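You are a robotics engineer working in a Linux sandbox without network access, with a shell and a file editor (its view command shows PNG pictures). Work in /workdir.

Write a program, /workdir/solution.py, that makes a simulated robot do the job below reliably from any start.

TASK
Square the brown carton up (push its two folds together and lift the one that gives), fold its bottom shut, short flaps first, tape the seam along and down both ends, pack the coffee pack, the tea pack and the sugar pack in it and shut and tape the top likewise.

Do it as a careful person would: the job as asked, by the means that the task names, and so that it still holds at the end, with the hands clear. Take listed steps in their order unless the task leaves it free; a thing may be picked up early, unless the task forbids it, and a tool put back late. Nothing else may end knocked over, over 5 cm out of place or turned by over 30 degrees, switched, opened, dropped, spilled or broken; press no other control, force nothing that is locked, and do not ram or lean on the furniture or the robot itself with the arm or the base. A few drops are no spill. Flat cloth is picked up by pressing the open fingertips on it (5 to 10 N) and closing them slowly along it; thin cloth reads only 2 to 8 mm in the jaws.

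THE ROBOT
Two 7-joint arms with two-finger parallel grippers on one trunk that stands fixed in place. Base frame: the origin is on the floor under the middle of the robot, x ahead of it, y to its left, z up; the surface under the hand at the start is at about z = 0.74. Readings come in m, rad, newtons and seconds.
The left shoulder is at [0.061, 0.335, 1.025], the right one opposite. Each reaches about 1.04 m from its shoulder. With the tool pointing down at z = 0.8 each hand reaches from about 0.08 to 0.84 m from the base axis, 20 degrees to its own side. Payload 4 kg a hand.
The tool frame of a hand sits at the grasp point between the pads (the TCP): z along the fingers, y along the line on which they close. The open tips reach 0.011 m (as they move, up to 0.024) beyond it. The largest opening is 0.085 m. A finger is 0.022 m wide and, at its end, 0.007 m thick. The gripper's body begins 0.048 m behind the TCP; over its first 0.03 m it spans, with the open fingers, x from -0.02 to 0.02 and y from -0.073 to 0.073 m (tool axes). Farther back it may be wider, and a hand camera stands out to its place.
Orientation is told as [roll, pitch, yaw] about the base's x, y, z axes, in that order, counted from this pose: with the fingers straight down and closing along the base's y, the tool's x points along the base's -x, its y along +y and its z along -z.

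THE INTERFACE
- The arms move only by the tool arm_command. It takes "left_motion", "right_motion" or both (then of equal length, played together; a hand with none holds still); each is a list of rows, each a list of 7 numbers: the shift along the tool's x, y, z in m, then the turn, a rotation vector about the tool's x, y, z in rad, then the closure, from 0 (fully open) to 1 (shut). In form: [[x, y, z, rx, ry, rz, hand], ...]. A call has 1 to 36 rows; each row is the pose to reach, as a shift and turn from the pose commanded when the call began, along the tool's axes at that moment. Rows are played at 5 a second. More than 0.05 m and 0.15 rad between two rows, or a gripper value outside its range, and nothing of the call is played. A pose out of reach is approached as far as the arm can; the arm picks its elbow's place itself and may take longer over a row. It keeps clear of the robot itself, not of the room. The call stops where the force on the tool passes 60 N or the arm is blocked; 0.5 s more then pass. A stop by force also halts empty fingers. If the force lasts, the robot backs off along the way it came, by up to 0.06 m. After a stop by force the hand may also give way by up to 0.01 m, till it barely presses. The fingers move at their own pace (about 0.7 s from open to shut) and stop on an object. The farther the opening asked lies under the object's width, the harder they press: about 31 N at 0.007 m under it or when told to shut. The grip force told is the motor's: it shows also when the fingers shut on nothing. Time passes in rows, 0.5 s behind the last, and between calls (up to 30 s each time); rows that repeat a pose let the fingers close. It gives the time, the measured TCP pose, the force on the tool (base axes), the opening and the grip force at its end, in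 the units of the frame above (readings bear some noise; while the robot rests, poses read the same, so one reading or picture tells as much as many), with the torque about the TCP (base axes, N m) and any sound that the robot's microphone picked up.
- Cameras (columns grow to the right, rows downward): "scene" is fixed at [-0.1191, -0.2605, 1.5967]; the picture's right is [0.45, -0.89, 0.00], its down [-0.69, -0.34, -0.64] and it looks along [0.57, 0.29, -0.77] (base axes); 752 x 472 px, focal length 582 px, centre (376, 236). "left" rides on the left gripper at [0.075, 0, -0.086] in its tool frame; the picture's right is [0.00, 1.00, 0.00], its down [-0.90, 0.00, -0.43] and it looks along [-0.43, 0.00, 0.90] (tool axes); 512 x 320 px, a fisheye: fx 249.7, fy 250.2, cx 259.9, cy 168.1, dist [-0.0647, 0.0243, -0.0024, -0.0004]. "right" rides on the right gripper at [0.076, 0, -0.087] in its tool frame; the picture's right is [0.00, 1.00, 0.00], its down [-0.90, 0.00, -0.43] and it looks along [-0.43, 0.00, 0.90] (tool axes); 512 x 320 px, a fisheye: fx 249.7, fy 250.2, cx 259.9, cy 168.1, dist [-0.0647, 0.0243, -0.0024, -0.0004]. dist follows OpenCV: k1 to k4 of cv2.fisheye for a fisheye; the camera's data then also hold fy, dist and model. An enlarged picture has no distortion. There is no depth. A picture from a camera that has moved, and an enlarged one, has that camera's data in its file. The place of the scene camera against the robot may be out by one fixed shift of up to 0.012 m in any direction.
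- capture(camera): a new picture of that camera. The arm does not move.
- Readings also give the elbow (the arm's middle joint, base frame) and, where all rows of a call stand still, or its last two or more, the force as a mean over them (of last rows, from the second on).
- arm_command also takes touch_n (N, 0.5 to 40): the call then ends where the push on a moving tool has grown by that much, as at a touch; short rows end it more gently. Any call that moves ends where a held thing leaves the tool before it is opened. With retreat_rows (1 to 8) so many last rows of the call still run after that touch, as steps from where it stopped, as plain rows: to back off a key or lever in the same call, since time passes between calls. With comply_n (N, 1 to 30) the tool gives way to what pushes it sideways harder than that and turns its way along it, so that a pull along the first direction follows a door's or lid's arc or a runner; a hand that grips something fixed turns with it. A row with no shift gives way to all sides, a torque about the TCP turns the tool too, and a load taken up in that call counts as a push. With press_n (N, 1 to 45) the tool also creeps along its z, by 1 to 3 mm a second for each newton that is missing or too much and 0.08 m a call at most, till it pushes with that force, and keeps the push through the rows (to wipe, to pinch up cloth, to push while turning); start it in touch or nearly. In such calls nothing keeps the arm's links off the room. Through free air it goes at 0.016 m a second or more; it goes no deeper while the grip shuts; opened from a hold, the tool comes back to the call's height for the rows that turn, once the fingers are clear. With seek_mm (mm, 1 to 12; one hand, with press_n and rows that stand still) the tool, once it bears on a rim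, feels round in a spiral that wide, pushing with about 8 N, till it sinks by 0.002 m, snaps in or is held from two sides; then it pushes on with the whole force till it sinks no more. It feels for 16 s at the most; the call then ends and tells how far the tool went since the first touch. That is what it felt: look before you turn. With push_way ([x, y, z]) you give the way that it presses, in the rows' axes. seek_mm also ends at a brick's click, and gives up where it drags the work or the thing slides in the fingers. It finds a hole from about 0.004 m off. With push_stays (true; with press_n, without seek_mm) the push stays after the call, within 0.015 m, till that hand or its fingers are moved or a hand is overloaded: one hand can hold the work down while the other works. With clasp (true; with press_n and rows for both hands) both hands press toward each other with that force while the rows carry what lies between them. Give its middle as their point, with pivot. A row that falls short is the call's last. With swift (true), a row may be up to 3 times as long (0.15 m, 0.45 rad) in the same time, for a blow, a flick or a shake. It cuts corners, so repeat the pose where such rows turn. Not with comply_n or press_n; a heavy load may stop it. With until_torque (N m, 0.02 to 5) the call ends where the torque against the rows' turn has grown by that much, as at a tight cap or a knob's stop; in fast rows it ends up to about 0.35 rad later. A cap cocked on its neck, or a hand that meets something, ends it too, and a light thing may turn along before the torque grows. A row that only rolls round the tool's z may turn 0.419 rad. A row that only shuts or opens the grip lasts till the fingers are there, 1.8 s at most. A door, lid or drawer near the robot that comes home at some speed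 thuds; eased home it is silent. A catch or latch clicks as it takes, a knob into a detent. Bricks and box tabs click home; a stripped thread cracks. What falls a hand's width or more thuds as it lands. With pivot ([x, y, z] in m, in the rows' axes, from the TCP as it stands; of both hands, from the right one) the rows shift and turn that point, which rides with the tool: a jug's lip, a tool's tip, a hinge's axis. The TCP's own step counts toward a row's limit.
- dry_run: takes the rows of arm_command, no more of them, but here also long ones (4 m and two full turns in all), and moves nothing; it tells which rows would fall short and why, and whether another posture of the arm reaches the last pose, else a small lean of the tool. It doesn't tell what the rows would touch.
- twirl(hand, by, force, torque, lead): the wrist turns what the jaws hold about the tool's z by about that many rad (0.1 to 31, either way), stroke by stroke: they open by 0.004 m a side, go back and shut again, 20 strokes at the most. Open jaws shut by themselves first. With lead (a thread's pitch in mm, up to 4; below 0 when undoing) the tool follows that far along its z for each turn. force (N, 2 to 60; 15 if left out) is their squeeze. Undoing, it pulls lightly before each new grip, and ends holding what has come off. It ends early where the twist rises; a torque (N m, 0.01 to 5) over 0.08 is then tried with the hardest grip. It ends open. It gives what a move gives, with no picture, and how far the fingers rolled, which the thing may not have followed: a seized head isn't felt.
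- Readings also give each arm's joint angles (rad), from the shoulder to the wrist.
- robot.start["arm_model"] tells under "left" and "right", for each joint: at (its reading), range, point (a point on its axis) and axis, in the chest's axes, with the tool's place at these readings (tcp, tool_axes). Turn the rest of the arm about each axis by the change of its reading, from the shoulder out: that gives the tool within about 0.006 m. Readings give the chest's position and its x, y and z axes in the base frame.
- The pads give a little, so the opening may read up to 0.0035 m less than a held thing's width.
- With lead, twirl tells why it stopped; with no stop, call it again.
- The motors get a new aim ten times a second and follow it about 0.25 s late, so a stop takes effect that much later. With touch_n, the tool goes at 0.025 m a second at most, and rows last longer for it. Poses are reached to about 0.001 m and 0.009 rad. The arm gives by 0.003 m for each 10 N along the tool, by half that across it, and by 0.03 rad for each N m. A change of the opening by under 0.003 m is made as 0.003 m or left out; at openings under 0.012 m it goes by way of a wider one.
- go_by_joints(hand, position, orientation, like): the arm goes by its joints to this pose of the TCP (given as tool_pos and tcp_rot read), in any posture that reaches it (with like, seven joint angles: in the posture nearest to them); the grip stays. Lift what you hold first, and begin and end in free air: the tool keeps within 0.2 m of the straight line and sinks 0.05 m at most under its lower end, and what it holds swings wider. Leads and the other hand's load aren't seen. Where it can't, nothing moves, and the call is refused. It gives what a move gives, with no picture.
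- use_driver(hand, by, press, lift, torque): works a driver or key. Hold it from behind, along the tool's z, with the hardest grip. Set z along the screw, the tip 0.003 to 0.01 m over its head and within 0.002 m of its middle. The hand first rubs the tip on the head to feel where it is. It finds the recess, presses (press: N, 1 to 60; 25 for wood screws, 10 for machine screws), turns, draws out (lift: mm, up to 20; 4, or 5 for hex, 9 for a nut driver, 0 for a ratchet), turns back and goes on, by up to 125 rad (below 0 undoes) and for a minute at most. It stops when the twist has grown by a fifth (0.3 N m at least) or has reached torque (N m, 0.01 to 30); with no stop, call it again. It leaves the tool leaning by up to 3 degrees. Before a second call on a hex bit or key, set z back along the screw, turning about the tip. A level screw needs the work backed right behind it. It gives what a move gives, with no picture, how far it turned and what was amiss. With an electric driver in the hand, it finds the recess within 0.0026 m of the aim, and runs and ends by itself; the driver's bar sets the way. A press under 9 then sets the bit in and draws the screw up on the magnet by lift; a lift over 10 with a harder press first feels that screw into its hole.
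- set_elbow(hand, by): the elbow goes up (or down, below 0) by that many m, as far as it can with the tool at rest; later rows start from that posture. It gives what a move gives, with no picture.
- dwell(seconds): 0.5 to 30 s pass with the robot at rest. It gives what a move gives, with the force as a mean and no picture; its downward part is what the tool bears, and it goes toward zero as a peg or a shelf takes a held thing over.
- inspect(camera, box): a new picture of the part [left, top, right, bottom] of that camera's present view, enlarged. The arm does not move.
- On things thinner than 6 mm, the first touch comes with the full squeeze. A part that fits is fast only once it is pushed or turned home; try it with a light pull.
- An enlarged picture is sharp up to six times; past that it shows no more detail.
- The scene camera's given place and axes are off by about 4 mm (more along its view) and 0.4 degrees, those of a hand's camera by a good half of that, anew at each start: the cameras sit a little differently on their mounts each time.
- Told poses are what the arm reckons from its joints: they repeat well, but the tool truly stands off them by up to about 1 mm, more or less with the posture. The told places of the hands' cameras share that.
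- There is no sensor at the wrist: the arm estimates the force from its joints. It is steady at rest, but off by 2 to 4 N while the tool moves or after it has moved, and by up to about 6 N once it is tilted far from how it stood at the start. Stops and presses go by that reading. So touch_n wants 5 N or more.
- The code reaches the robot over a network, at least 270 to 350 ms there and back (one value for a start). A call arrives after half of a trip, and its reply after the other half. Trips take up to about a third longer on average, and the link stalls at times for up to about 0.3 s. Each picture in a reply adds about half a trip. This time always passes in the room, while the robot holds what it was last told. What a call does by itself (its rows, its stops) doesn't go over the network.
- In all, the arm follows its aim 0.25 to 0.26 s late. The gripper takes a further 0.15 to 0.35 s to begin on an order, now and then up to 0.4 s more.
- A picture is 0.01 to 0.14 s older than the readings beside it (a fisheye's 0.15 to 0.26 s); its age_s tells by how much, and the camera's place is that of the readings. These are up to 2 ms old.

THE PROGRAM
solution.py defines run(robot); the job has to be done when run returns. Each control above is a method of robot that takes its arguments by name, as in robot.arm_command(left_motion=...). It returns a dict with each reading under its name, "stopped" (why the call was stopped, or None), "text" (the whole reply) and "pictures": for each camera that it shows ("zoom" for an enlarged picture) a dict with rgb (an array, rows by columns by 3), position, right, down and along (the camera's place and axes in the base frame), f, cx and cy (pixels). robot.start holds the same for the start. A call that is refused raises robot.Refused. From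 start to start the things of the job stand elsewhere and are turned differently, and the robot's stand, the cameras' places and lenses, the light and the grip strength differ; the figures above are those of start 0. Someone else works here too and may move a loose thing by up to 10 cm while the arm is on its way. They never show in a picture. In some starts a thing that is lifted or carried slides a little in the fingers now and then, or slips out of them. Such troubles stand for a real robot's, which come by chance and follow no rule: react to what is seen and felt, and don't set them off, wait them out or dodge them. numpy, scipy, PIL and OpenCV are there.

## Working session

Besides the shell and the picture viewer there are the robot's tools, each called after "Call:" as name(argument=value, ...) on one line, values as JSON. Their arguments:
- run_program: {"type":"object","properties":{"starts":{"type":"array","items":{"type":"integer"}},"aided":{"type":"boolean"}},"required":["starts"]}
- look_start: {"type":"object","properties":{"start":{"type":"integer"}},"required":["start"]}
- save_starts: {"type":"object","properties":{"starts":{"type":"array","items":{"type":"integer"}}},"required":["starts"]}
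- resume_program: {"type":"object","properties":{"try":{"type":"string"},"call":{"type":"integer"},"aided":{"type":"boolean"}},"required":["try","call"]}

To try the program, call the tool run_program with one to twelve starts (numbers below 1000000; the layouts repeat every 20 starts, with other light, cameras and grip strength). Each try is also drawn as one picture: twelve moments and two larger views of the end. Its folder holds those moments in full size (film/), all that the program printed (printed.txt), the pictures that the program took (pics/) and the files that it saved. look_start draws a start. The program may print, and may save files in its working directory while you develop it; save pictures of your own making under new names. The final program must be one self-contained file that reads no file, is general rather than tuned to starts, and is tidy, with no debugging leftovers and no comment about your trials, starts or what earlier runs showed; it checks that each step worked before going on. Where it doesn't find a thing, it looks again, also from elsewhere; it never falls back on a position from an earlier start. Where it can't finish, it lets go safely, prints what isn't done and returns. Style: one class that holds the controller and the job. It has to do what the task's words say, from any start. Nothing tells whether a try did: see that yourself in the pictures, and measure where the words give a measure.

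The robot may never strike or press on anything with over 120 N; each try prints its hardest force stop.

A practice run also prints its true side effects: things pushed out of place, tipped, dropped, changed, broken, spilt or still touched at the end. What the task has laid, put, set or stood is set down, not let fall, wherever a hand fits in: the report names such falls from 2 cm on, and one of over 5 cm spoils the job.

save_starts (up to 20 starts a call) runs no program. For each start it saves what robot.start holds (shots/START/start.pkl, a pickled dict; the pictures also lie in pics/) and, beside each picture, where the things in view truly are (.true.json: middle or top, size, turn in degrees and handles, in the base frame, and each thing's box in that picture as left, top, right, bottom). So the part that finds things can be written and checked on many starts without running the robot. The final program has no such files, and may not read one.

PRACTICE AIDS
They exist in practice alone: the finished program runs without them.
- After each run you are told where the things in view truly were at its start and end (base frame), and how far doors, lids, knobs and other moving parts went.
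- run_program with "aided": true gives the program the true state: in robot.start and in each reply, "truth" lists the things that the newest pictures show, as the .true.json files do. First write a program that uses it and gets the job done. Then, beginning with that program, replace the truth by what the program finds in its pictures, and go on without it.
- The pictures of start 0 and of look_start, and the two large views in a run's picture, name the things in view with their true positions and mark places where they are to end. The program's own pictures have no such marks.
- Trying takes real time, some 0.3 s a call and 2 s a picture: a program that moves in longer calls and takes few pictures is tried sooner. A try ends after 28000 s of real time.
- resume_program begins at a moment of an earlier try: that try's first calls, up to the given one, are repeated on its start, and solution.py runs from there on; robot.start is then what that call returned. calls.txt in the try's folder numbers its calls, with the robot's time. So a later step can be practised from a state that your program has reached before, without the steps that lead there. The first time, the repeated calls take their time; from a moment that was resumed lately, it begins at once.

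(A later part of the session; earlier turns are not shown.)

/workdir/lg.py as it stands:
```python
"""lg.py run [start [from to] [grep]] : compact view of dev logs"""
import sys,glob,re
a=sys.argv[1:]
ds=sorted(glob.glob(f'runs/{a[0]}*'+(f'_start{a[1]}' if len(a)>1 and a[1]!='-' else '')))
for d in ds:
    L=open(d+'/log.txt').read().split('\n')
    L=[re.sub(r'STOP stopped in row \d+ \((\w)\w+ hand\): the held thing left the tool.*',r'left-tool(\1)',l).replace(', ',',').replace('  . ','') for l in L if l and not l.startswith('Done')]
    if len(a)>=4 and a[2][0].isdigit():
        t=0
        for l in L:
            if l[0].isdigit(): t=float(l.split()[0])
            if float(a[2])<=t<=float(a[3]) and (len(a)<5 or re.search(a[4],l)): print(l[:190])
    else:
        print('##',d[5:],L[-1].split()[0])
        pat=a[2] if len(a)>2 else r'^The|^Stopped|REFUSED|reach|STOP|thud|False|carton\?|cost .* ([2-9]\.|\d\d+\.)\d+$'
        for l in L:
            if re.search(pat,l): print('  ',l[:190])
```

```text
truly, at the start (base frame, m): brown carton middle [0.347, 0.003, 0.742], turned -96.0 degrees; coffee pack middle [0.525, 0.168, 0.76], turned -167.0 degrees; brown carton inside top [0.303, 0.008, 0.813], turned -96.0 degrees; tea pack middle [0.363, 0.199, 0.759], turned -129.0 degrees; sugar pack middle [0.533, 0.272, 0.756], turned 118.0 degrees; carton leaflet middle [0.706, -0.094, 0.873], turned -94.0 degrees; brown carton back top flap middle [0.417, -0.146, 0.751], turned to 0.0 degrees (shut 90.0, open 0.0); brown carton front top flap middle [0.433, -0.007, 0.742], turned to 0.0 degrees (shut 90.0, open 0.0); brown carton left top flap middle [0.432, 0.024, 0.748], turned to 0.0 degrees (shut 90.0, open 0.0); brown carton back wall middle [0.331, -0.136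, 0.751], turned to 178.0 degrees (shut 90.0, open 0.0); brown carton left wall middle [0.35, 0.033, 0.748], turned to 2.0 degrees (shut 90.0, open 0.0); red tape gun middle [0.405, -0.36, 0.769], turned 6.0 degrees; serving board middle [0.43, 0.515, 0.748], turned -90.0 degrees; brown carton back bottom flap middle [0.245, -0.126, 0.751], turned to 0.0 degrees (shut 90.0, open 0.0); brown carton front bottom flap middle [0.261, 0.013, 0.742], turned to 0.0 degrees (shut 90.0, open 0.0); brown carton left bottom flap middle [0.268, 0.042, 0.748], turned to 0.0 degrees (shut 90.0, open 0.0)
truly, at the end (base frame, m): brown carton middle [0.462, 0.003, 0.792], turned -91.0 degrees; brown carton left top flap middle [0.392, 0.07, 0.839], turned to 89.9 degrees (shut 90.0, open 0.0); brown carton right top flap middle [0.389, -0.062, 0.839], turned to 89.9 degrees (shut 90.0, open 0.0); brown carton left wall middle [0.392, 0.106, 0.792], turned to 89.5 degrees (shut 90.0, open 0.0); brown carton right wall middle [0.388, -0.098, 0.792], turned to 89.5 degrees (shut 90.0, open 0.0); brown carton front top flap middle [0.426, 0.004, 0.843], turned to 90.2 degrees (shut 90.0, open 0.0); brown carton back top flap middle [0.354, 0.004, 0.843], turned to 90.2 degrees (shut 90.0, open 0.0); red tape gun middle [0.406, -0.362, 0.769], turned 6.0 degrees; brown carton back wall middle [0.318, 0.005, 0.792], turned to 90.5 degrees (shut 90.0, open 0.0); carton leaflet middle [0.706, -0.094, 0.873], turned -94.0 degrees
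truly, parts that move: brown carton back top flap turns from 90 (shut) to 0 (open) degrees: 0 at the start, -0.3 to 91.3 on the way, 90.2 at the end; brown carton front top flap turns from 90 (shut) to 0 (open) degrees: 0 at the start, -1.1 to 90.3 on the way, 90.2 at the end; brown carton left top flap turns from 90 (shut) to 0 (open) degrees: 0 at the start, 0 to 105.3 on the way, 89.9 at the end; brown carton back wall turns from 90 (shut) to 0 (open) degrees: 178 at the start, 46.5 to 178 on the way, 90.5 at the end; brown carton left wall turns from 90 (shut) to 0 (open) degrees: 2 at the start, 2 to 133.5 on the way, 89.5 at the end; brown carton back bottom flap turns from 90 (shut) to 0 (open) degrees: 0 at the start, 0 to 90.3 on the way, 90 at the end; brown carton front bottom flap turns from 90 (shut) to 0 (open) degrees: 0 at the start, 0 to 90.3 on the way, 90 at the end; brown carton left bottom flap turns from 90 (shut) to 0 (open) degrees: 0 at the start, 0 to 148.4 on the way, 89.7 at the end
The sugar slipped out of the hand; looking for it.

start 141: the program ran to its end; ended at 1572 s after 522 calls; force stops 0; side effects: none; picture: runs/057_start141/film.png
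truly, at the start (base frame, m): brown carton middle [0.387, -0.133, 0.742], turned -69.0 degrees; coffee pack middle [0.378, 0.068, 0.76], turned 88.0 degrees; brown carton inside top [0.346, -0.15, 0.813], turned -69.0 degrees; tea pack middle [0.363, 0.184, 0.759], turned -127.0 degrees; sugar pack middle [0.497, 0.082, 0.756], turned 101.0 degrees; brown carton back top flap middle [0.518, -0.232, 0.751], turned to 0.0 degrees (shut 90.0, open 0.0); brown carton back wall middle [0.438, -0.264, 0.751], turned to 178.0 degrees (shut 90.0, open 0.0); brown carton back bottom flap middle [0.358, -0.295, 0.751], turned to 0.0 degrees (shut 90.0, open 0.0); red tape gun middle [0.53, -0.482, 0.769], turned 3.0 degrees; brown carton front top flap middle [0.468, -0.102, 0.742], turned to 0.0 degrees (shut 90.0, open 0.0); carton leaflet middle [0.745, -0.109, 0.873], turned -98.0 degrees; brown carton left top flap middle [0.453, -0.075, 0.748], turned to 0.0 degrees (shut 90.0, open 0.0); serving board middle [0.48, 0.415, 0.748], turned -90.0 degrees; brown carton left wall middle [0.376, -0.105, 0.748], turned to 2.0 degrees (shut 90.0, open 0.0); brown carton front bottom flap middle [0.307, -0.165, 0.742], turned to 0.0 degrees (shut 90.0, open 0.0); brown carton left bottom flap middle [0.299, -0.135, 0.748], turned to 0.0 degrees (shut 90.0, open 0.0)
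truly, at the end (base frame, m): brown carton middle [0.486, -0.123, 0.792], turned -90.0 degrees; brown carton right top flap middle [0.414, -0.187, 0.839], turned to 89.9 degrees (shut 90.0, open 0.0); brown carton left top flap middle [0.414, -0.055, 0.839], turned to 89.9 degrees (shut 90.0, open 0.0); brown carton right wall middle [0.413, -0.223, 0.792], turned to 90.7 degrees (shut 90.0, open 0.0); brown carton left wall middle [0.414, -0.019, 0.792], turned to 90.7 degrees (shut 90.0, open 0.0); brown carton front top flap middle [0.45, -0.122, 0.843], turned to 90.2 degrees (shut 90.0, open 0.0); brown carton back top flap middle [0.378, -0.12, 0.843], turned to 90.2 degrees (shut 90.0, open 0.0); brown carton back wall middle [0.342, -0.12, 0.792], turned to 89.3 degrees (shut 90.0, open 0.0); red tape gun middle [0.532, -0.483, 0.769], turned 3.0 degrees
truly, parts that move: brown carton back top flap turns from 90 (shut) to 0 (open) degrees: 0 at the start, -0.5 to 91.2 on the way, 90.2 at the end; brown carton back wall turns from 90 (shut) to 0 (open) degrees: 178 at the start, 45 to 178 on the way, 89.3 at the end; brown carton back bottom flap turns from 90 (shut) to 0 (open) degrees: 0 at the start, 0 to 90.3 on the way, 90 at the end; brown carton front top flap turns from 90 (shut) to 0 (open) degrees: 0 at the start, -1 to 90.3 on the way, 90.2 at the end; brown carton left top flap turns from 90 (shut) to 0 (open) degrees: 0 at the start, 0 to 105.3 on the way, 89.9 at the end; brown carton left wall turns from 90 (shut) to 0 (open) degrees: 2 at the start, 2 to 135 on the way, 90.7 at the end; brown carton front bottom flap turns from 90 (shut) to 0 (open) degrees: 0 at the start, 0 to 90.3 on the way, 90 at the end; brown carton left bottom flap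 turns from 90 (shut) to 0 (open) degrees: 0 at the start, 0 to 146.9 on the way, 89.7 at the end
all done

start 142: the program ran to its end; ended at 1604 s after 545 calls; force stops 0; side effects: none; picture: runs/057_start142/film.png
truly, at the start (base frame, m): brown carton middle [0.597, -0.014, 0.742], turned -86.0 degrees; coffee pack middle [0.437, 0.176, 0.76], turned 91.0 degrees; brown carton inside top [0.552, -0.017, 0.813], turned -86.0 degrees; tea pack middle [0.696, 0.23, 0.759], turned -75.0 degrees; sugar pack middle [0.563, 0.228, 0.756], turned -179.0 degrees; brown carton back bottom flap middle [0.52, -0.16, 0.751], turned to 0.0 degrees (shut 90.0, open 0.0); serving board middle [0.58, 0.515, 0.748], turned -90.0 degrees; brown carton back wall middle [0.607, -0.154, 0.751], turned to 178.0 degrees (shut 90.0, open 0.0); brown carton right bottom flap middle [0.526, -0.189, 0.744], turned to -0.0 degrees (shut 90.0, open 0.0); brown carton right wall middle [0.609, -0.184, 0.744], turned to 2.0 degrees (shut 90.0, open 0.0); brown carton front bottom flap middle [0.511, -0.02, 0.742], turned to 0.0 degrees (shut 90.0, open 0.0); brown carton left bottom flap middle [0.513, 0.01, 0.748], turned to 0.0 degrees (shut 90.0, open 0.0); brown carton left wall middle [0.595, 0.016, 0.748], turned to 2.0 degrees (shut 90.0, open 0.0); brown carton back top flap middle [0.693, -0.148, 0.751], turned to 0.0 degrees (shut 90.0, open 0.0); brown carton right top flap middle [0.691, -0.178, 0.744], turned to -0.0 degrees (shut 90.0, open 0.0); red tape gun middle [0.537, -0.336, 0.769], turned 3.0 degrees
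truly, at the end (base frame, m): brown carton middle [0.557, 0.024, 0.792], turned -91.0 degrees; brown carton right top flap middle [0.484, -0.041, 0.839], turned to 89.9 degrees (shut 90.0, open 0.0); brown carton left top flap middle [0.487, 0.091, 0.839], turned to 89.9 degrees (shut 90.0, open 0.0); brown carton right wall middle [0.483, -0.077, 0.792], turned to 90.1 degrees (shut 90.0, open 0.0); brown carton left wall middle [0.487, 0.127, 0.792], turned to 90.1 degrees (shut 90.0, open 0.0); brown carton front top flap middle [0.522, 0.024, 0.843], turned to 90.2 degrees (shut 90.0, open 0.0); brown carton back top flap middle [0.449, 0.026, 0.843], turned to 90.2 degrees (shut 90.0, open 0.0); brown carton back wall middle [0.414, 0.027, 0.792], turned to 89.9 degrees (shut 90.0, open 0.0); red tape gun middle [0.533, -0.341, 0.769], turned 2.0 degrees; carton leaflet middle [0.834, -0.115, 0.873], turned -86.0 degrees
truly, parts that move: brown carton back bottom flap turns from 90 (shut) to 0 (open) degrees: 0 at the start, 0 to 90.3 on the way, 90 at the end; brown carton back wall turns from 90 (shut) to 0 (open) degrees: 178 at the start, 45.1 to 178 on the way, 89.9 at the end; brown carton right bottom flap turns from 90 (shut) to 0 (open) degrees: -0 at the start, -0 to 149.2 on the way, 89.7 at the end; brown carton right wall turns from 90 (shut) to 0 (open) degrees: 2 at the start, 2 to 134.9 on the way, 90.1 at the end; brown carton front bottom flap turns from 90 (shut) to 0 (open) degrees: 0 at the start, 0 to 90.3 on the way, 90 at the end; brown carton left bottom flap turns from 90 (shut) to 0 (open) degrees: 0 at the start, 0 to 147.6 on the way, 89.7 at the end; brown carton left wall turns from 90 (shut) to 0 (open) degrees: 2 at the start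, 2 to 134.9 on the way, 90.1 at the end; brown carton back top flap turns from 90 (shut) to 0 (open) degrees: 0 at the start, -1.1 to 90.8 on the way, 90.2 at the end
The tea slipped out of the hand; looking for it.

start 143: the program ran to its end; ended at 1638 s after 553 calls; force stops 0; side effects: none; picture: runs/057_start143/film.png
truly, at the start (base frame, m): brown carton middle [0.479, -0.249, 0.742], turned -82.0 degrees; coffee pack middle [0.444, 0.131, 0.76], turned -164.0 degrees; brown carton inside top [0.435, -0.255, 0.813], turned -82.0 degrees; tea pack middle [0.608, -0.086, 0.759], turned 145.0 degrees; sugar pack middle [0.475, -0.057, 0.756], turned 156.0 degrees; brown carton back bottom flap middle [0.413, -0.4, 0.751], turned to 0.0 degrees (shut 90.0, open 0.0); brown carton back wall middle [0.499, -0.387, 0.751], turned to 178.0 degrees (shut 90.0, open 0.0); brown carton front bottom flap middle [0.393, -0.261, 0.742], turned to 0.0 degrees (shut 90.0, open 0.0); brown carton left bottom flap middle [0.393, -0.231, 0.748], turned to 0.0 degrees (shut 90.0, open 0.0); brown carton right bottom flap middle [0.421, -0.429, 0.744], turned to -0.0 degrees (shut 90.0, open 0.0); brown carton left wall middle [0.474, -0.219, 0.748], turned to 2.0 degrees (shut 90.0, open 0.0); brown carton right wall middle [0.503, -0.417, 0.744], turned to 2.0 degrees (shut 90.0, open 0.0); brown carton back top flap middle [0.584, -0.375, 0.751], turned to 0.0 degrees (shut 90.0, open 0.0); brown carton front top flap middle [0.564, -0.237, 0.742], turned to 0.0 degrees (shut 90.0, open 0.0); brown carton left top flap middle [0.556, -0.207, 0.748], turned to 0.0 degrees (shut 90.0, open 0.0); red tape gun middle [0.522, -0.583, 0.769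], turned 1.0 degrees
truly, at the end (base frame, m): brown carton middle [0.52, -0.145, 0.792], turned -91.0 degrees; brown carton right top flap middle [0.447, -0.212, 0.839], turned to 89.7 degrees (shut 90.0, open 0.0); brown carton left top flap middle [0.45, -0.079, 0.839], turned to 89.7 degrees (shut 90.0, open 0.0); brown carton right wall middle [0.447, -0.247, 0.792], turned to 88.5 degrees (shut 90.0, open 0.0); brown carton left wall middle [0.45, -0.044, 0.792], turned to 88.5 degrees (shut 90.0, open 0.0); brown carton back top flap middle [0.412, -0.147, 0.843], turned to 89.9 degrees (shut 90.0, open 0.0); brown carton front top flap middle [0.485, -0.144, 0.843], turned to 89.8 degrees (shut 90.0, open 0.0); brown carton back wall middle [0.377, -0.146, 0.792], turned to 91.5 degrees (shut 90.0, open 0.0); red tape gun middle [0.523, -0.586, 0.769], turned 3.0 degrees
truly, parts that move: brown carton back bottom flap turns from 90 (shut) to 0 (open) degrees: 0 at the start, 0 to 90.3 on the way, 90 at the end; brown carton back wall turns from 90 (shut) to 0 (open) degrees: 178 at the start, 45 to 178 on the way, 91.5 at the end; brown carton front bottom flap turns from 90 (shut) to 0 (open) degrees: 0 at the start, 0 to 90.3 on the way, 90 at the end; brown carton left bottom flap turns from 90 (shut) to 0 (open) degrees: 0 at the start, 0 to 147.1 on the way, 89.7 at the end; brown carton right bottom flap turns from 90 (shut) to 0 (open) degrees: -0 at the start, -0 to 149.8 on the way, 89.7 at the end; brown carton left wall turns from 90 (shut) to 0 (open) degrees: 2 at the start, 2 to 135 on the way, 88.5 at the end; brown carton right wall turns from 90 (shut) to 0 (open) degrees: 2 at the start, 2 to 135 on the way, 88.5 at the end; brown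 carton back top flap turns from 90 (shut) to 0 (open) degrees: 0 at the start, -0.2 to 90.9 on the way, 89.9 at the end
all done

start 144: the program ran to its end; ended at 1746 s after 611 calls; force stops 0; side effects: none; picture: runs/057_start144/film.png
truly, at the start (base frame, m): brown carton middle [0.477, -0.167, 0.742], turned -113.0 degrees; coffee pack middle [0.404, 0.047, 0.76], turned 16.0 degrees; brown carton inside top [0.436, -0.15, 0.813], turned -113.0 degrees; tea pack middle [0.351, 0.186, 0.759], turned 96.0 degrees; sugar pack middle [0.51, 0.113, 0.756], turned -91.0 degrees; brown carton back top flap middle [0.502, -0.329, 0.751], turned to 0.0 degrees (shut 90.0, open 0.0); red tape gun middle [0.493, -0.504, 0.769], turned 16.0 degrees; brown carton back wall middle [0.423, -0.296, 0.751], turned to 178.0 degrees (shut 90.0, open 0.0); serving board middle [0.53, 0.415, 0.748], turned -90.0 degrees; brown carton front top flap middle [0.557, -0.201, 0.742], turned to 0.0 degrees (shut 90.0, open 0.0); brown carton back bottom flap middle [0.343, -0.262, 0.751], turned to 0.0 degrees (shut 90.0, open 0.0); brown carton left top flap middle [0.565, -0.171, 0.748], turned to 0.0 degrees (shut 90.0, open 0.0); brown carton left wall middle [0.489, -0.139, 0.748], turned to 2.0 degrees (shut 90.0, open 0.0); carton leaflet middle [0.804, -0.25, 0.873], turned -93.0 degrees; brown carton left bottom flap middle [0.413, -0.107, 0.748], turned to 0.0 degrees (shut 90.0, open 0.0); brown carton front bottom flap middle [0.398, -0.133, 0.742], turned to 0.0 degrees (shut 90.0, open 0.0)
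truly, at the end (base frame, m): brown carton middle [0.521, -0.132, 0.792], turned -91.0 degrees; brown carton left top flap middle [0.451, -0.064, 0.839], turned to 89.9 degrees (shut 90.0, open 0.0); brown carton right top flap middle [0.448, -0.197, 0.839], turned to 89.9 degrees (shut 90.0, open 0.0); brown carton left wall middle [0.452, -0.029, 0.792], turned to 90.0 degrees (shut 90.0, open 0.0); brown carton right wall middle [0.447, -0.232, 0.792], turned to 90.0 degrees (shut 90.0, open 0.0); brown carton front top flap middle [0.486, -0.131, 0.843], turned to 90.2 degrees (shut 90.0, open 0.0); brown carton back top flap middle [0.413, -0.129, 0.843], turned to 90.2 degrees (shut 90.0, open 0.0); brown carton back wall middle [0.378, -0.129, 0.792], turned to 90.0 degrees (shut 90.0, open 0.0); red tape gun middle [0.496, -0.502, 0.769], turned 16.0 degrees
truly, parts that move: brown carton back top flap turns from 90 (shut) to 0 (open) degrees: 0 at the start, -0.6 to 91.4 on the way, 90.2 at the end; brown carton back wall turns from 90 (shut) to 0 (open) degrees: 178 at the start, 45 to 178 on the way, 90 at the end; brown carton front top flap turns from 90 (shut) to 0 (open) degrees: 0 at the start, -1.4 to 90.3 on the way, 90.2 at the end; brown carton back bottom flap turns from 90 (shut) to 0 (open) degrees: 0 at the start, 0 to 90.3 on the way, 90 at the end; brown carton left top flap turns from 90 (shut) to 0 (open) degrees: 0 at the start, 0 to 105.5 on the way, 89.9 at the end; brown carton left wall turns from 90 (shut) to 0 (open) degrees: 2 at the start, 2 to 135 on the way, 90 at the end; brown carton left bottom flap turns from 90 (shut) to 0 (open) degrees: 0 at the start, 0 to 147 on the way, 89.7 at the end; brown carton front bottom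 flap turns from 90 (shut) to 0 (open) degrees: 0 at the start, 0 to 90.3 on the way, 90 at the end
The tea slipped out of the hand; looking for it.
The hands look for the tape gun, because the tape gun is not at its place.

start 145: the program ran to its end; ended at 1774 s after 642 calls; force stops 0; side effects: none; picture: runs/057_start145/film.png
truly, at the start (base frame, m): brown carton middle [0.446, -0.055, 0.742], turned -76.0 degrees; coffee pack middle [0.324, 0.219, 0.76], turned 125.0 degrees; brown carton inside top [0.403, -0.066, 0.813], turned -76.0 degrees; tea pack middle [0.453, 0.132, 0.759], turned -40.0 degrees; sugar pack middle [0.668, 0.156, 0.756], turned 117.0 degrees; brown carton back wall middle [0.48, -0.191, 0.751], turned to 178.0 degrees (shut 90.0, open 0.0); brown carton back top flap middle [0.564, -0.17, 0.751], turned to 0.0 degrees (shut 90.0, open 0.0); brown carton right wall middle [0.487, -0.221, 0.744], turned to 2.0 degrees (shut 90.0, open 0.0); brown carton right top flap middle [0.567, -0.2, 0.744], turned to -0.0 degrees (shut 90.0, open 0.0); brown carton back bottom flap middle [0.396, -0.212, 0.751], turned to 0.0 degrees (shut 90.0, open 0.0); brown carton right bottom flap middle [0.407, -0.24, 0.744], turned to -0.0 degrees (shut 90.0, open 0.0); carton leaflet middle [0.766, -0.149, 0.873], turned -92.0 degrees; brown carton front top flap middle [0.53, -0.034, 0.742], turned to 0.0 degrees (shut 90.0, open 0.0); brown carton left wall middle [0.438, -0.026, 0.748], turned to 2.0 degrees (shut 90.0, open 0.0); brown carton left top flap middle [0.518, -0.006, 0.748], turned to 0.0 degrees (shut 90.0, open 0.0); brown carton front bottom flap middle [0.362, -0.077, 0.742], turned to 0.0 degrees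 (shut 90.0, open 0.0)
truly, at the end (base frame, m): brown carton middle [0.521, -0.054, 0.792], turned -91.0 degrees; brown carton right top flap middle [0.448, -0.118, 0.839], turned to 89.9 degrees (shut 90.0, open 0.0); brown carton left top flap middle [0.45, 0.014, 0.839], turned to 89.9 degrees (shut 90.0, open 0.0); brown carton right wall middle [0.447, -0.154, 0.792], turned to 90.4 degrees (shut 90.0, open 0.0); brown carton left wall middle [0.45, 0.05, 0.792], turned to 90.4 degrees (shut 90.0, open 0.0); brown carton front top flap middle [0.485, -0.053, 0.843], turned to 90.2 degrees (shut 90.0, open 0.0); brown carton back top flap middle [0.413, -0.051, 0.843], turned to 90.2 degrees (shut 90.0, open 0.0); red tape gun middle [0.455, -0.413, 0.769], turned 0.0 degrees; brown carton back wall middle [0.377, -0.051, 0.792], turned to 89.6 degrees (shut 90.0, open 0.0); carton leaflet middle [0.766, -0.149, 0.873], turned -92.0 degrees
truly, parts that move: brown carton back wall turns from 90 (shut) to 0 (open) degrees: 178 at the start, 45 to 178 on the way, 89.6 at the end; brown carton back top flap turns from 90 (shut) to 0 (open) degrees: 0 at the start, 0 to 90.6 on the way, 90.2 at the end; brown carton right wall turns from 90 (shut) to 0 (open) degrees: 2 at the start, 2 to 135 on the way, 90.4 at the end; brown carton right top flap turns from 90 (shut) to 0 (open) degrees: -0 at the start, -0 to 106.4 on the way, 89.9 at the end; brown carton back bottom flap turns from 90 (shut) to 0 (open) degrees: 0 at the start, 0 to 90.3 on the way, 90 at the end; brown carton right bottom flap turns from 90 (shut) to 0 (open) degrees: -0 at the start, -0 to 148.5 on the way, 89.7 at the end; brown carton front top flap turns from 90 (shut) to 0 (open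) degrees: 0 at the start, -1.1 to 90.3 on the way, 90.2 at the end; brown carton left wall turns from 90 (shut) to 0 (open) degrees: 2 at the start, 2 to 135 on the way, 90.4 at the end
The hands look for the tape gun, because the tape gun is not at its place.
The hands look for the tape gun, because the tape gun is not at its place.

start 146: the program ran to its end; ended at 1568 s after 521 calls; force stops 0; side effects: none; picture: runs/057_start146/film.png
truly, at the start (base frame, m): brown carton middle [0.576, -0.155, 0.742], turned -115.0 degrees; coffee pack middle [0.494, 0.106, 0.76], turned 6.0 degrees; brown carton inside top [0.535, -0.136, 0.813], turned -115.0 degrees; tea pack middle [0.492, 0.198, 0.759], turned -88.0 degrees; sugar pack middle [0.655, 0.046, 0.756], turned 102.0 degrees; brown carton back bottom flap middle [0.438, -0.245, 0.751], turned to 0.0 degrees (shut 90.0, open 0.0); brown carton back wall middle [0.515, -0.282, 0.751], turned to 178.0 degrees (shut 90.0, open 0.0); brown carton left bottom flap middle [0.514, -0.093, 0.748], turned to 0.0 degrees (shut 90.0, open 0.0); brown carton back top flap middle [0.593, -0.319, 0.751], turned to 0.0 degrees (shut 90.0, open 0.0); brown carton front bottom flap middle [0.498, -0.118, 0.742], turned to 0.0 degrees (shut 90.0, open 0.0); brown carton left wall middle [0.589, -0.128, 0.748], turned to 2.0 degrees (shut 90.0, open 0.0); serving board middle [0.53, 0.415, 0.748], turned -90.0 degrees; brown carton front top flap middle [0.654, -0.193, 0.742], turned to 0.0 degrees (shut 90.0, open 0.0); brown carton left top flap middle [0.663, -0.164, 0.748], turned to 0.0 degrees (shut 90.0, open 0.0); red tape gun middle [0.524, -0.513, 0.769], turned 5.0 degrees; carton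 leaflet middle [0.834, -0.185, 0.873], turned -90.0 degrees
truly, at the end (base frame, m): brown carton middle [0.521, -0.149, 0.792], turned -91.0 degrees; brown carton right top flap middle [0.449, -0.213, 0.839], turned to 89.9 degrees (shut 90.0, open 0.0); brown carton left top flap middle [0.449, -0.081, 0.839], turned to 89.9 degrees (shut 90.0, open 0.0); brown carton right wall middle [0.448, -0.249, 0.792], turned to 91.2 degrees (shut 90.0, open 0.0); brown carton left wall middle [0.45, -0.045, 0.792], turned to 91.2 degrees (shut 90.0, open 0.0); brown carton front top flap middle [0.485, -0.149, 0.843], turned to 90.2 degrees (shut 90.0, open 0.0); brown carton back top flap middle [0.413, -0.145, 0.843], turned to 90.2 degrees (shut 90.0, open 0.0); brown carton back wall middle [0.377, -0.145, 0.792], turned to 88.8 degrees (shut 90.0, open 0.0); red tape gun middle [0.524, -0.518, 0.769], turned 6.0 degrees
truly, parts that move: brown carton back bottom flap turns from 90 (shut) to 0 (open) degrees: 0 at the start, 0 to 90.3 on the way, 90 at the end; brown carton back wall turns from 90 (shut) to 0 (open) degrees: 178 at the start, 45.6 to 178 on the way, 88.8 at the end; brown carton left bottom flap turns from 90 (shut) to 0 (open) degrees: 0 at the start, 0 to 146.9 on the way, 89.7 at the end; brown carton back top flap turns from 90 (shut) to 0 (open) degrees: 0 at the start, -0.2 to 91 on the way, 90.2 at the end; brown carton front bottom flap turns from 90 (shut) to 0 (open) degrees: 0 at the start, 0 to 90.3 on the way, 90 at the end; brown carton left wall turns from 90 (shut) to 0 (open) degrees: 2 at the start, 2 to 134.4 on the way, 91.2 at the end; brown carton front top flap turns from 90 (shut) to 0 (open) degrees: 0 at the start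, -1.5 to 90.3 on the way, 90.2 at the end; brown carton left top flap turns from 90 (shut) to 0 (open) degrees: 0 at the start, 0 to 105.5 on the way, 89.9 at the end
all done

start 147: the program ran to its end; ended at 1556 s after 527 calls; force stops 0; side effects: none; picture: runs/057_start147/film.png
truly, at the start (base frame, m): brown carton middle [0.493, -0.123, 0.742], turned -54.0 degrees; coffee pack middle [0.43, 0.086, 0.76], turned -125.0 degrees; brown carton inside top [0.456, -0.149, 0.813], turned -54.0 degrees; tea pack middle [0.608, 0.074, 0.759], turned 173.0 degrees; sugar pack middle [0.652, 0.199, 0.756], turned 62.0 degrees; brown carton back bottom flap middle [0.504, -0.287, 0.751], turned to 0.0 degrees (shut 90.0, open 0.0); brown carton back wall middle [0.574, -0.237, 0.751], turned to 178.0 degrees (shut 90.0, open 0.0); brown carton right bottom flap middle [0.524, -0.31, 0.744], turned to -0.0 degrees (shut 90.0, open 0.0); brown carton front bottom flap middle [0.422, -0.173, 0.742], turned to 0.0 degrees (shut 90.0, open 0.0); brown carton left bottom flap middle [0.408, -0.147, 0.748], turned to 0.0 degrees (shut 90.0, open 0.0); brown carton left wall middle [0.475, -0.099, 0.748], turned to 2.0 degrees (shut 90.0, open 0.0); brown carton back top flap middle [0.644, -0.187, 0.751], turned to 0.0 degrees (shut 90.0, open 0.0); brown carton front top flap middle [0.563, -0.073, 0.742], turned to 0.0 degrees (shut 90.0, open 0.0); brown carton left top flap middle [0.542, -0.051, 0.748], turned to 0.0 degrees (shut 90.0, open 0.0); carton leaflet middle [0.85, -0.133, 0.873], turned -84.0 degrees
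truly, at the end (base frame, m): brown carton middle [0.556, -0.118, 0.792], turned -91.0 degrees; brown carton right top flap middle [0.483, -0.183, 0.839], turned to 89.9 degrees (shut 90.0, open 0.0); brown carton left top flap middle [0.485, -0.051, 0.839], turned to 89.9 degrees (shut 90.0, open 0.0); brown carton right wall middle [0.483, -0.219, 0.792], turned to 89.5 degrees (shut 90.0, open 0.0); brown carton left wall middle [0.485, -0.015, 0.792], turned to 89.5 degrees (shut 90.0, open 0.0); brown carton front top flap middle [0.52, -0.117, 0.843], turned to 90.2 degrees (shut 90.0, open 0.0); brown carton back top flap middle [0.448, -0.117, 0.843], turned to 90.2 degrees (shut 90.0, open 0.0); brown carton back wall middle [0.412, -0.117, 0.792], turned to 90.5 degrees (shut 90.0, open 0.0); red tape gun middle [0.682, -0.526, 0.769], turned 10.0 degrees
truly, parts that move: brown carton back bottom flap turns from 90 (shut) to 0 (open) degrees: 0 at the start, 0 to 90.3 on the way, 90 at the end; brown carton back wall turns from 90 (shut) to 0 (open) degrees: 178 at the start, 45 to 178 on the way, 90.5 at the end; brown carton right bottom flap turns from 90 (shut) to 0 (open) degrees: -0 at the start, -0 to 149 on the way, 89.7 at the end; brown carton front bottom flap turns from 90 (shut) to 0 (open) degrees: 0 at the start, 0 to 90.3 on the way, 90 at the end; brown carton left bottom flap turns from 90 (shut) to 0 (open) degrees: 0 at the start, 0 to 147.7 on the way, 89.7 at the end; brown carton left wall turns from 90 (shut) to 0 (open) degrees: 2 at the start, 2 to 135 on the way, 89.5 at the end; brown carton back top flap turns from 90 (shut) to 0 (open) degrees: 0 at the start, -0.1 to 90.8 on the way, 90.2 at the end; brown carton front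 top flap turns from 90 (shut) to 0 (open) degrees: 0 at the start, -0.6 to 90.3 on the way, 90.2 at the end
all done

start 148: the program ran to its end; ended at 1565 s after 521 calls; force stops 0; side effects: none; picture: runs/057_start148/film.png
truly, at the start (base frame, m): brown carton middle [0.551, -0.068, 0.742], turned -81.0 degrees; coffee pack middle [0.409, 0.087, 0.76], turned 87.0 degrees; brown carton inside top [0.507, -0.075, 0.813], turned -81.0 degrees; tea pack middle [0.469, 0.196, 0.759], turned -149.0 degrees; sugar pack middle [0.679, 0.097, 0.756], turned -84.0 degrees; brown carton back bottom flap middle [0.489, -0.22, 0.751], turned to 0.0 degrees (shut 90.0, open 0.0); brown carton right bottom flap middle [0.497, -0.249, 0.744], turned to -0.0 degrees (shut 90.0, open 0.0); brown carton back wall middle [0.574, -0.206, 0.751], turned to 178.0 degrees (shut 90.0, open 0.0); red tape gun middle [0.555, -0.404, 0.769], turned 26.0 degrees; brown carton front bottom flap middle [0.466, -0.082, 0.742], turned to 0.0 degrees (shut 90.0, open 0.0); brown carton back top flap middle [0.659, -0.192, 0.751], turned to 0.0 degrees (shut 90.0, open 0.0); brown carton left wall middle [0.546, -0.038, 0.748], turned to 2.0 degrees (shut 90.0, open 0.0); brown carton right top flap middle [0.66, -0.222, 0.744], turned to -0.0 degrees (shut 90.0, open 0.0); brown carton left bottom flap middle [0.465, -0.051, 0.748], turned to 0.0 degrees (shut 90.0, open 0.0); brown carton left top flap middle [0.628, -0.025, 0.748], turned to 0.0 degrees (shut 90.0, open 0.0); brown carton front top flap middle [0.636, -0.054, 0.742], turned to 0.0 degrees (shut 90.0, open 0.0)
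truly, at the end (base frame, m): brown carton middle [0.522, -0.031, 0.792], turned -91.0 degrees; brown carton left top flap middle [0.451, 0.036, 0.839], turned to 89.8 degrees (shut 90.0, open 0.0); brown carton right top flap middle [0.449, -0.096, 0.839], turned to 89.8 degrees (shut 90.0, open 0.0); brown carton left wall middle [0.452, 0.072, 0.792], turned to 89.9 degrees (shut 90.0, open 0.0); brown carton right wall middle [0.448, -0.132, 0.792], turned to 89.9 degrees (shut 90.0, open 0.0); brown carton back top flap middle [0.414, -0.029, 0.843], turned to 90.1 degrees (shut 90.0, open 0.0); brown carton front top flap middle [0.486, -0.031, 0.843], turned to 90.2 degrees (shut 90.0, open 0.0); brown carton back wall middle [0.378, -0.029, 0.792], turned to 90.1 degrees (shut 90.0, open 0.0); red tape gun middle [0.551, -0.409, 0.769], turned 27.0 degrees
truly, parts that move: brown carton back bottom flap turns from 90 (shut) to 0 (open) degrees: 0 at the start, 0 to 90.3 on the way, 90 at the end; brown carton right bottom flap turns from 90 (shut) to 0 (open) degrees: -0 at the start, -0 to 149 on the way, 89.7 at the end; brown carton back wall turns from 90 (shut) to 0 (open) degrees: 178 at the start, 46.2 to 178 on the way, 90.1 at the end; brown carton front bottom flap turns from 90 (shut) to 0 (open) degrees: 0 at the start, 0 to 90.3 on the way, 90 at the end; brown carton back top flap turns from 90 (shut) to 0 (open) degrees: 0 at the start, -0.3 to 90.5 on the way, 90.1 at the end; brown carton left wall turns from 90 (shut) to 0 (open) degrees: 2 at the start, 2 to 133.8 on the way, 89.9 at the end; brown carton right top flap turns from 90 (shut) to 0 (open) degrees: -0 at the start, -0 to 106.4 on the way, 89.8 at the end; brown carton left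 bottom flap turns from 90 (shut) to 0 (open) degrees: 0 at the start, 0 to 148.7 on the way, 89.7 at the end
all done
```

```bash
cd /workdir && cp src/main.py tmp/main_057.py && python3 lg.py 057 | cut -c1-170 | head -90; cat fm.py; ls runs/057_start148 runs/057_start148/film
```

```text
## 057_start123 1774
   599 taped True {'left': True,'right': False}
   The sugar slipped out of the hand; looking for it.
   1034 find sugar False [0.541,0.063,-0.005] [0.26,0.21,0.21,0.14]  (0.088,0.054,0.032,0) 0.756
   1426 taped True {'left': True,'right': False}
   1550 find gun(up) False [0.559,-0.572,0.051] [0.69,0.35,0.28,0.27] 
   The hands look for the tape gun,because the right hand lost what it held.
## 057_start131 1768
   671 taped True {'left': True,'right': False}
   The sugar slipped out of the hand; looking for it.
   1159 find sugar False [0.559,0.211,0.01] [0.24,0.22,0.2,0.16]  (0.088,0.054,0.032,0) 0.756
   1551 taped True {'left': True,'right': False}
## 057_start135 1609
   562 taped True {'left': True,'right': False}
   The hands look for the tape gun,because the right hand lost what it held.
   1351 taped True {'left': True,'right': False}
   The hands look for the tape gun,because the right hand lost what it held.
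## 057_start140 1590
   595 taped True {'left': True,'right': False}
   The sugar slipped out of the hand; looking for it.
   1000 find sugar False [0.536,0.27,-1.085] [0.12,0.09,0.08,0.08]  (0.088,0.054,0.032,0) 0.756
   1378 taped True {'left': True,'right': False}
## 057_start141 1571
   595 taped True {'left': True,'right': False}
   1352 taped True {'left': True,'right': False}
## 057_start142 1602
   245 REFUSED approach go_by_joints left it found no way there; nothing moved
   572 taped True {'left': True,'right': False}
   930 put l[0.6893,0.2408,0.9741] F[-1.5,-1.8,-1.6] w0.0382 ! heard: thud | left-tool(l)
   The tea slipped out of the hand; looking for it.
   937 find tea False [0.694,0.23,-1.328] []  (0.085,0.05,0.038,0) 0.759
   1380 taped True {'left': True,'right': False}
## 057_start143 1637
   64 grip False 0.0423 0.0
   656 taped True {'left': True,'right': False}
   1422 taped True {'left': True,'right': False}
## 057_start144 1744
   569 taped True {'left': True,'right': False}
   1009 put l[0.3757,0.0915,0.9749] F[0.1,-0.2,2.1] w0.038 ! heard: thud | left-tool(l)
   The tea slipped out of the hand; looking for it.
   1016 find tea False [0.349,0.186,-1.466] []  (0.085,0.05,0.038,0) 0.759
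   1096 grip False 0.0423 0.0
   1472 taped True {'left': True,'right': False}
   The hands look for the tape gun,because the tape gun is not at its place.
## 057_start145 1773
   287 REFUSED approach go_by_joints right it found no way there; nothing moved
   603 taped True {'left': True,'right': False}
   798 tape r[0.4688,-0.3809,0.953] F[4.0,-0.8,13.7] w0.0372 ! heard: thud
   810 find gun(up) False [0.494,-0.403,0.006] [0.29,0.14] 
   817 find gun(up) False [0.494,-0.403,0.006] [0.69,0.67,0.41,0.31] 
   The hands look for the tape gun,because the tape gun is not at its place.
   The hands look for the tape gun,because the tape gun is not at its place.
   1551 taped True {'left': True,'right': False}
## 057_start146 1566
   589 taped True {'left': True,'right': False}
   1347 taped True {'left': True,'right': False}
## 057_start147 1555
   575 taped True {'left': True,'right': False}
   1336 taped True {'left': True,'right': False}
## 057_start148 1564
   585 taped True {'left': True,'right': False}
   1346 taped True {'left': True,'right': False}
"""fm.py run slice cols scale [x0 y0 x1 y1] : montage of film frames -> tmp/a.png"""
import cv2,glob,numpy as np,sys
a=sys.argv[1:]; f=sorted(glob.glob(sorted(glob.glob('runs/'+a[0]+'*'))[-1]+'/film/*'))
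f=eval('f['+a[1]+']') if ':' in a[1] else [f[int(i)] for i in a[1].split(',')]
c=int(a[2]); k=float(a[3]); ims=[]
for x in f:
    im=cv2.imread(x)
    if len(a)>4: x0,y0,x1,y1=map(int,a[4:8]); im=im[y0:y1,x0:x1]
    im=cv2.resize(im,None,fx=k,fy=k,interpolation=cv2.INTER_AREA if k<1 else cv2.INTER_CUBIC).copy(); cv2.putText(im,x.split('/')[-1][:-4],(3,14),0,0.45,(0,255,255),1); ims.append(im)
while len(ims)%c: ims.append(ims[0]*0)
cv2.imwrite('tmp/a.png',np.vstack([np.hstack(ims[i:i+c]) for i in range(0,len(ims),c)]))
runs/057_start148:
calls.txt
film
film.png
log.txt
pics
printed.txt
shots.pkl
solution.py
state0.pkl
state1.pkl
state2.pkl
state3.pkl
state4.pkl
state5.pkl
state6.pkl
state7.pkl
state8.pkl

runs/057_start148/film:
00_0s.png
01_65s.png
02_107s.png
03_157s.png
04_236s.png
05_339s.png
06_547s.png
07_768s.png
08_1001s.png
09_1178s.png
10_1377s.png
11_1565s.png
```

View /workdir/runs/057_start148/film.png

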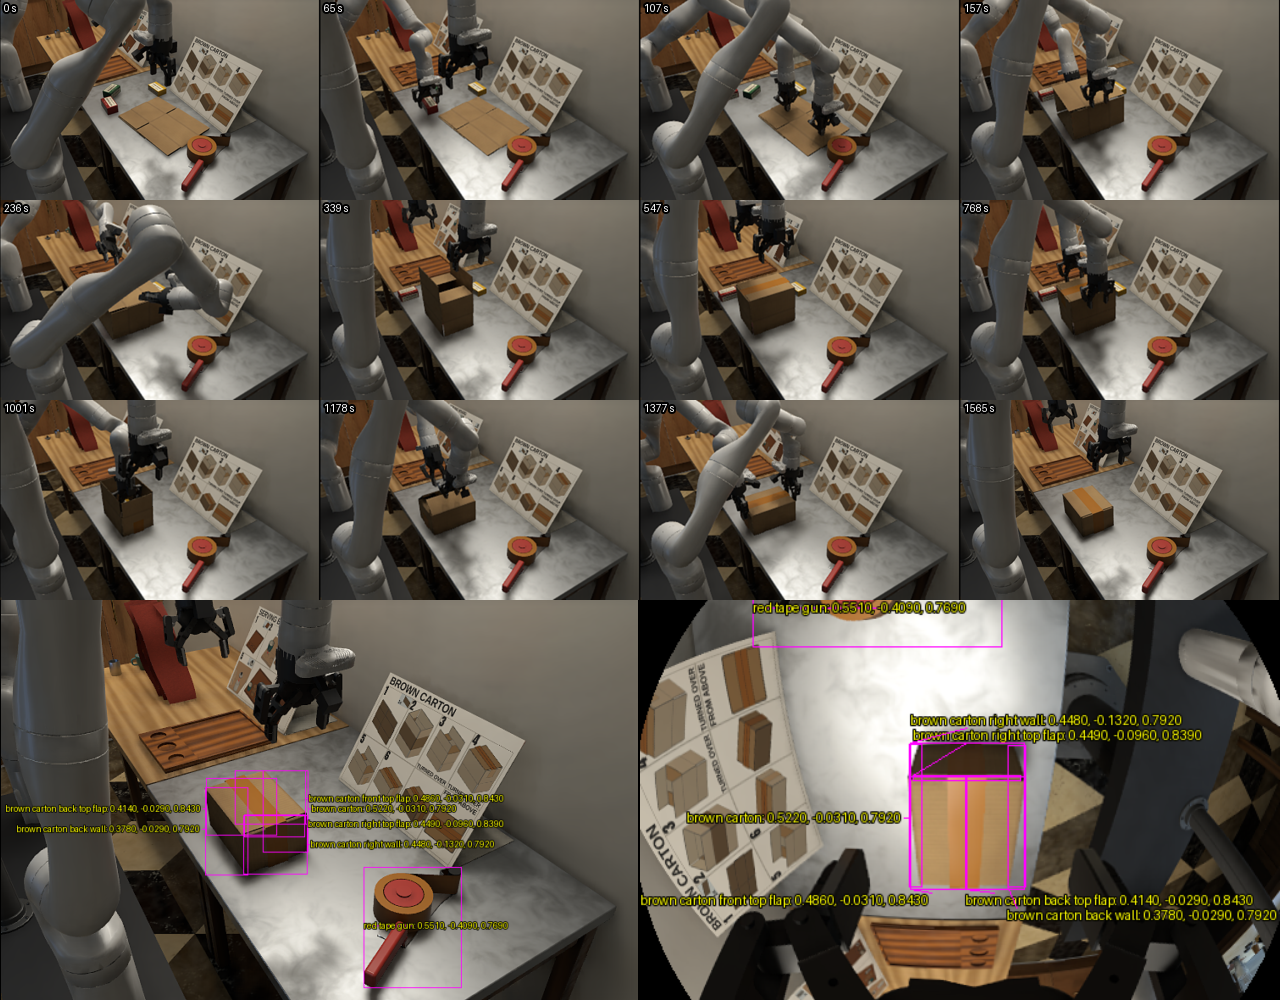

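```bash
cd /workdir && python3 lg.py 057 145 770 900 | head -50; echo; python3 lg.py 057 144 1560 1700 "hub|find|The|heard" | head -30
```

```text
771 begin_strip l[0.3927,-0.0548,0.9352] F[0.4,1.5,9.1] w0.0612
774 begin_strip r[0.5854,-0.0576,1.0522] F[8.4,-2.2,-7.9] w0.0224 ! heard: rip,rip
778 begin_strip r[0.5729,-0.0565,1.1056] F[2.9,-0.5,-6.6] w0.022 ! heard: rip
783 roll_to r[0.5109,-0.0554,1.0988] F[4.5,-0.9,2.5] w0.022 ! heard: rip,rip
784 tape l[0.3927,-0.0066,0.9843] F[0.9,0.7,-0.3] w0.0576 ! left-tool(l)
786 tape l[0.3924,0.1666,1.0544] F[3.5,0.6,-1.3] w0.0608
792 roll_to r[0.3954,-0.0542,1.0984] F[4.1,-1.3,3.3] w0.022 ! heard: rip,rip,rip,rip
794 tape r[0.4071,-0.0559,1.1812] F[1.6,0.1,-6.6] w0.022 ! heard: snap
798 tape r[0.4688,-0.3809,0.953] F[4.0,-0.8,13.7] w0.0372 ! heard: thud
805 tape r[0.4246,-0.4318,0.7745] F[1.4,-2.8,-3.4] w0.022
805 hub [ 55.3  -0.3 -28. ] T [ 0.44 -0.76  0.04] grip 44.0
807 lay_gun_down r[0.4283,-0.4312,0.7714] F[3.1,-1.1,-0.2] w0.022 ! touch
810 lay_gun_down r[0.4374,-0.4294,0.9386] F[1.7,-1.1,0.3] w0.0501
810 find gun(up) False [0.494,-0.403,0.006] [0.29,0.14] 
813 look_closely r[0.4394,-0.4792,1.0091] F[1.5,-1.0,0.4] w0.0501
815 look_closely r[0.4388,-0.3783,1.0086] F[1.2,-1.5,0.0] w0.0501
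817 look_closely r[0.4375,-0.4289,0.9384] F[1.4,-1.6,2.1] w0.0501
817 find gun(up) False [0.494,-0.403,0.006] [0.69,0.67,0.41,0.31] 
The hands look for the tape gun,because the tape gun is not at its place.
841 find gun True [0.588,-0.412,-0.007] [0.97,0.25,0.12] err [-2.7,-6.7] -0.4
850 find gun True [0.595,-0.404,-0.002] [1.0,0.27] err [3.9,1.1] -0.1
852 grip_gun r[0.5251,-0.4304,0.8706] F[1.6,-1.1,1.7] w0.0501
854 grip_gun r[0.5245,-0.4308,0.8247] F[1.2,-2.5,1.0] w0.0501
857 grip_gun r[0.5245,-0.4308,0.77] F[0.4,-1.9,0.8] w0.0501
859 grip True 0.022 0.0
859 hub [ 70.7 -26.5 -25.1] T [0.18 0.17 0.19] grip 43.5
862 bring_gun_home r[0.4253,-0.4304,0.7905] F[1.8,-0.7,-4.7] w0.022
862 hub [ 69.9 -26.5 -25.1] T [ 0.   -0.52  0.13] grip 43.5
864 lay_gun_down r[0.4255,-0.4299,0.7708] F[1.3,-1.9,-1.2] w0.022 ! touch
869 lay_gun_down r[0.4244,-0.4292,0.9394] F[1.8,-1.4,-0.2] w0.0504
873 find gun True [0.499,-0.403,-0.013] [1.0,0.18] err [4.9,-0.6] -0.7
886 carton [0.4501,-0.055,-0.0044] [0.89,0.63,0.7,0.71,0.68,0.6] true [0.449,0.02,0.861] 179 bbf=90 bw=90 fbf=90 lbf=90 lw=90 rbf=90 rw=90

1566 hub [ 69.4 -26.2 -27.5] T [-0.08 -0.17 -0.02] grip 44.3
1573 hub [ 69.3 -26.1 -27.6] T [-0.1  -0.03 -0.09] grip 44.0
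1578 begin_strip r[0.587,-0.1324,0.9797] F[7.2,1.2,-6.0] w0.022 ! heard: rip,snap,rip
1582 begin_strip r[0.5731,-0.1314,1.034] F[1.2,1.0,-3.9] w0.022 ! heard: rip,rip
1586 roll_to r[0.5113,-0.1304,1.032] F[3.2,1.2,5.5] w0.022 ! heard: rip,rip
1594 roll_to r[0.3925,-0.1287,1.0315] F[3.4,1.4,4.7] w0.022 ! heard: rip,rip,rip,rip
1596 tape r[0.4054,-0.1299,1.1082] F[2.1,1.2,-3.8] w0.022 ! heard: snap
1607 hub [ 97.7 -34.4 -26. ] T [-0.26 -0.27  0.02] grip 43.4
1613 find gun True [0.56,-0.477,0.277] [0.8,0.21] err [-1.2,0.7] -0.1
The hands look for the tape gun,because the tape gun is not at its place.
1638 find gun True [0.56,-0.476,0.288] [0.93,0.18,0.1] err [-1.4,1.6] 0.5
1649 find gun True [0.561,-0.477,0.278] [1.0,0.18] err [-0.7,0.5] -0.1
1657 hub [ 69.6 -27.  -27. ] T [ 0.31 -0.28 -0.02] grip 44.1
1659 hub [ 70.3 -27.  -16.2] T [-0.05 -0.04  0.04] grip 43.8
1670 find gun True [0.529,-0.483,0.27] [1.0,0.19] err [-0.2,0.1] -0.5
```

```bash
cd /workdir && cat tmp/g1.py; python3 tmp/g1.py 046 048 052 056 057 | cut -c1-200 | tail -40
```

```text
import sys,glob,re,pickle,numpy as np
n=0
for d in sorted(sum([glob.glob(f'runs/{r}*') for r in sys.argv[1:]],[])):
    try: L=open(d+'/log.txt').read().split('\n'); S=pickle.load(open(d+'/shots.pkl','rb'))
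    except: continue
    n+=sum('grip_gun r' in l and 'grip_gun' not in L[i+1] for i,l in enumerate(L[:-1]))
    sp=[l for l in L if ' spot ' in l]
    for i,l in enumerate(L):
        if 'look for the tape gun' in l or 'tape gun slipped' in l:
            p=L[i-1]; t=float(p.split()[0])
            g=[x for s in S if t<s['time']<t+40 for x in s['truth'] if 'gun' in x['name']]
            t0=[float(x.split()[0]) for x in L[:i] if 'grip_gun r' in x]
            print(d[5:8],d[-3:],sp and sp[0][8:24],f"+{t-t0[-1]:.0f}s" if t0 else '',re.sub(r'F\[.*','',p)[:46].replace(', ',','),l[-22:],g and (g[0]['centre'],g[0]['yaw'],g[0].get('tilt')))
print(n)
046 100 [0.39 0.01 0.74] +44s 728   . tape r[0.3751,-0.2322,0.9253]  and lost what it held. ([0.345, -0.195, 0.769], -114.0, 0)
046 100 [0.39 0.01 0.74] +8s 1539   . tape r[0.3741,-0.2377,0.9134]  and lost what it held. ([0.331, -0.265, 0.769], -58.0, 0)
046 106 [ 0.45  -0.143   +14s 1739   . tape r[0.6111,-0.15,0.9529]  and lost what it held. ([0.633, -0.165, 0.769], -111.0, 0)
056 130 [ 0.45  -0.143   +11s 415   . tape r[0.461,-0.3871,0.9093]  and lost what it held. ([0.468, -0.383, 0.769], -87.0, 0)
056 135 [ 0.435 -0.154   +46s 1247   . tape r[0.4367,-0.3953,0.917]  and lost what it held. ([0.391, -0.3, 0.814], -98.0, 40)
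057 123 [ 0.45  -0.143   +50s 1644   . tape r[0.4717,-0.4862,0.9041]  and lost what it held. ([0.42, -0.402, 0.769], -80.0, 0)
057 135 [ 0.435 -0.154   +49s 1224   . tape r[0.4529,-0.5002,0.8988]  and lost what it held. ([0.408, -0.415, 0.769], -86.0, 0)
057 135 [ 0.435 -0.154   +49s 1482   . tape r[0.4509,-0.5062,0.879]  and lost what it held. ([0.385, -0.483, 0.769], -67.0, 0)
057 144 [ 0.45 -0.13  0. +59s 1613 find gun True [0.56,-0.477,0.277] [0.8, n is not at its place. ([0.528, -0.496, 0.769], 16.0, 0)
057 145 [ 0.45 -0.05  0. +67s 817 find gun(up) False [0.494,-0.403,0.006]  n is not at its place. ([0.553, -0.414, 0.769], 0.0, 0)
057 145 [ 0.45 -0.05  0. +60s 1421 find gun True [0.515,-0.404,-0.003] [0. n is not at its place. ([0.474, -0.414, 0.769], 0.0, 0)
176
```

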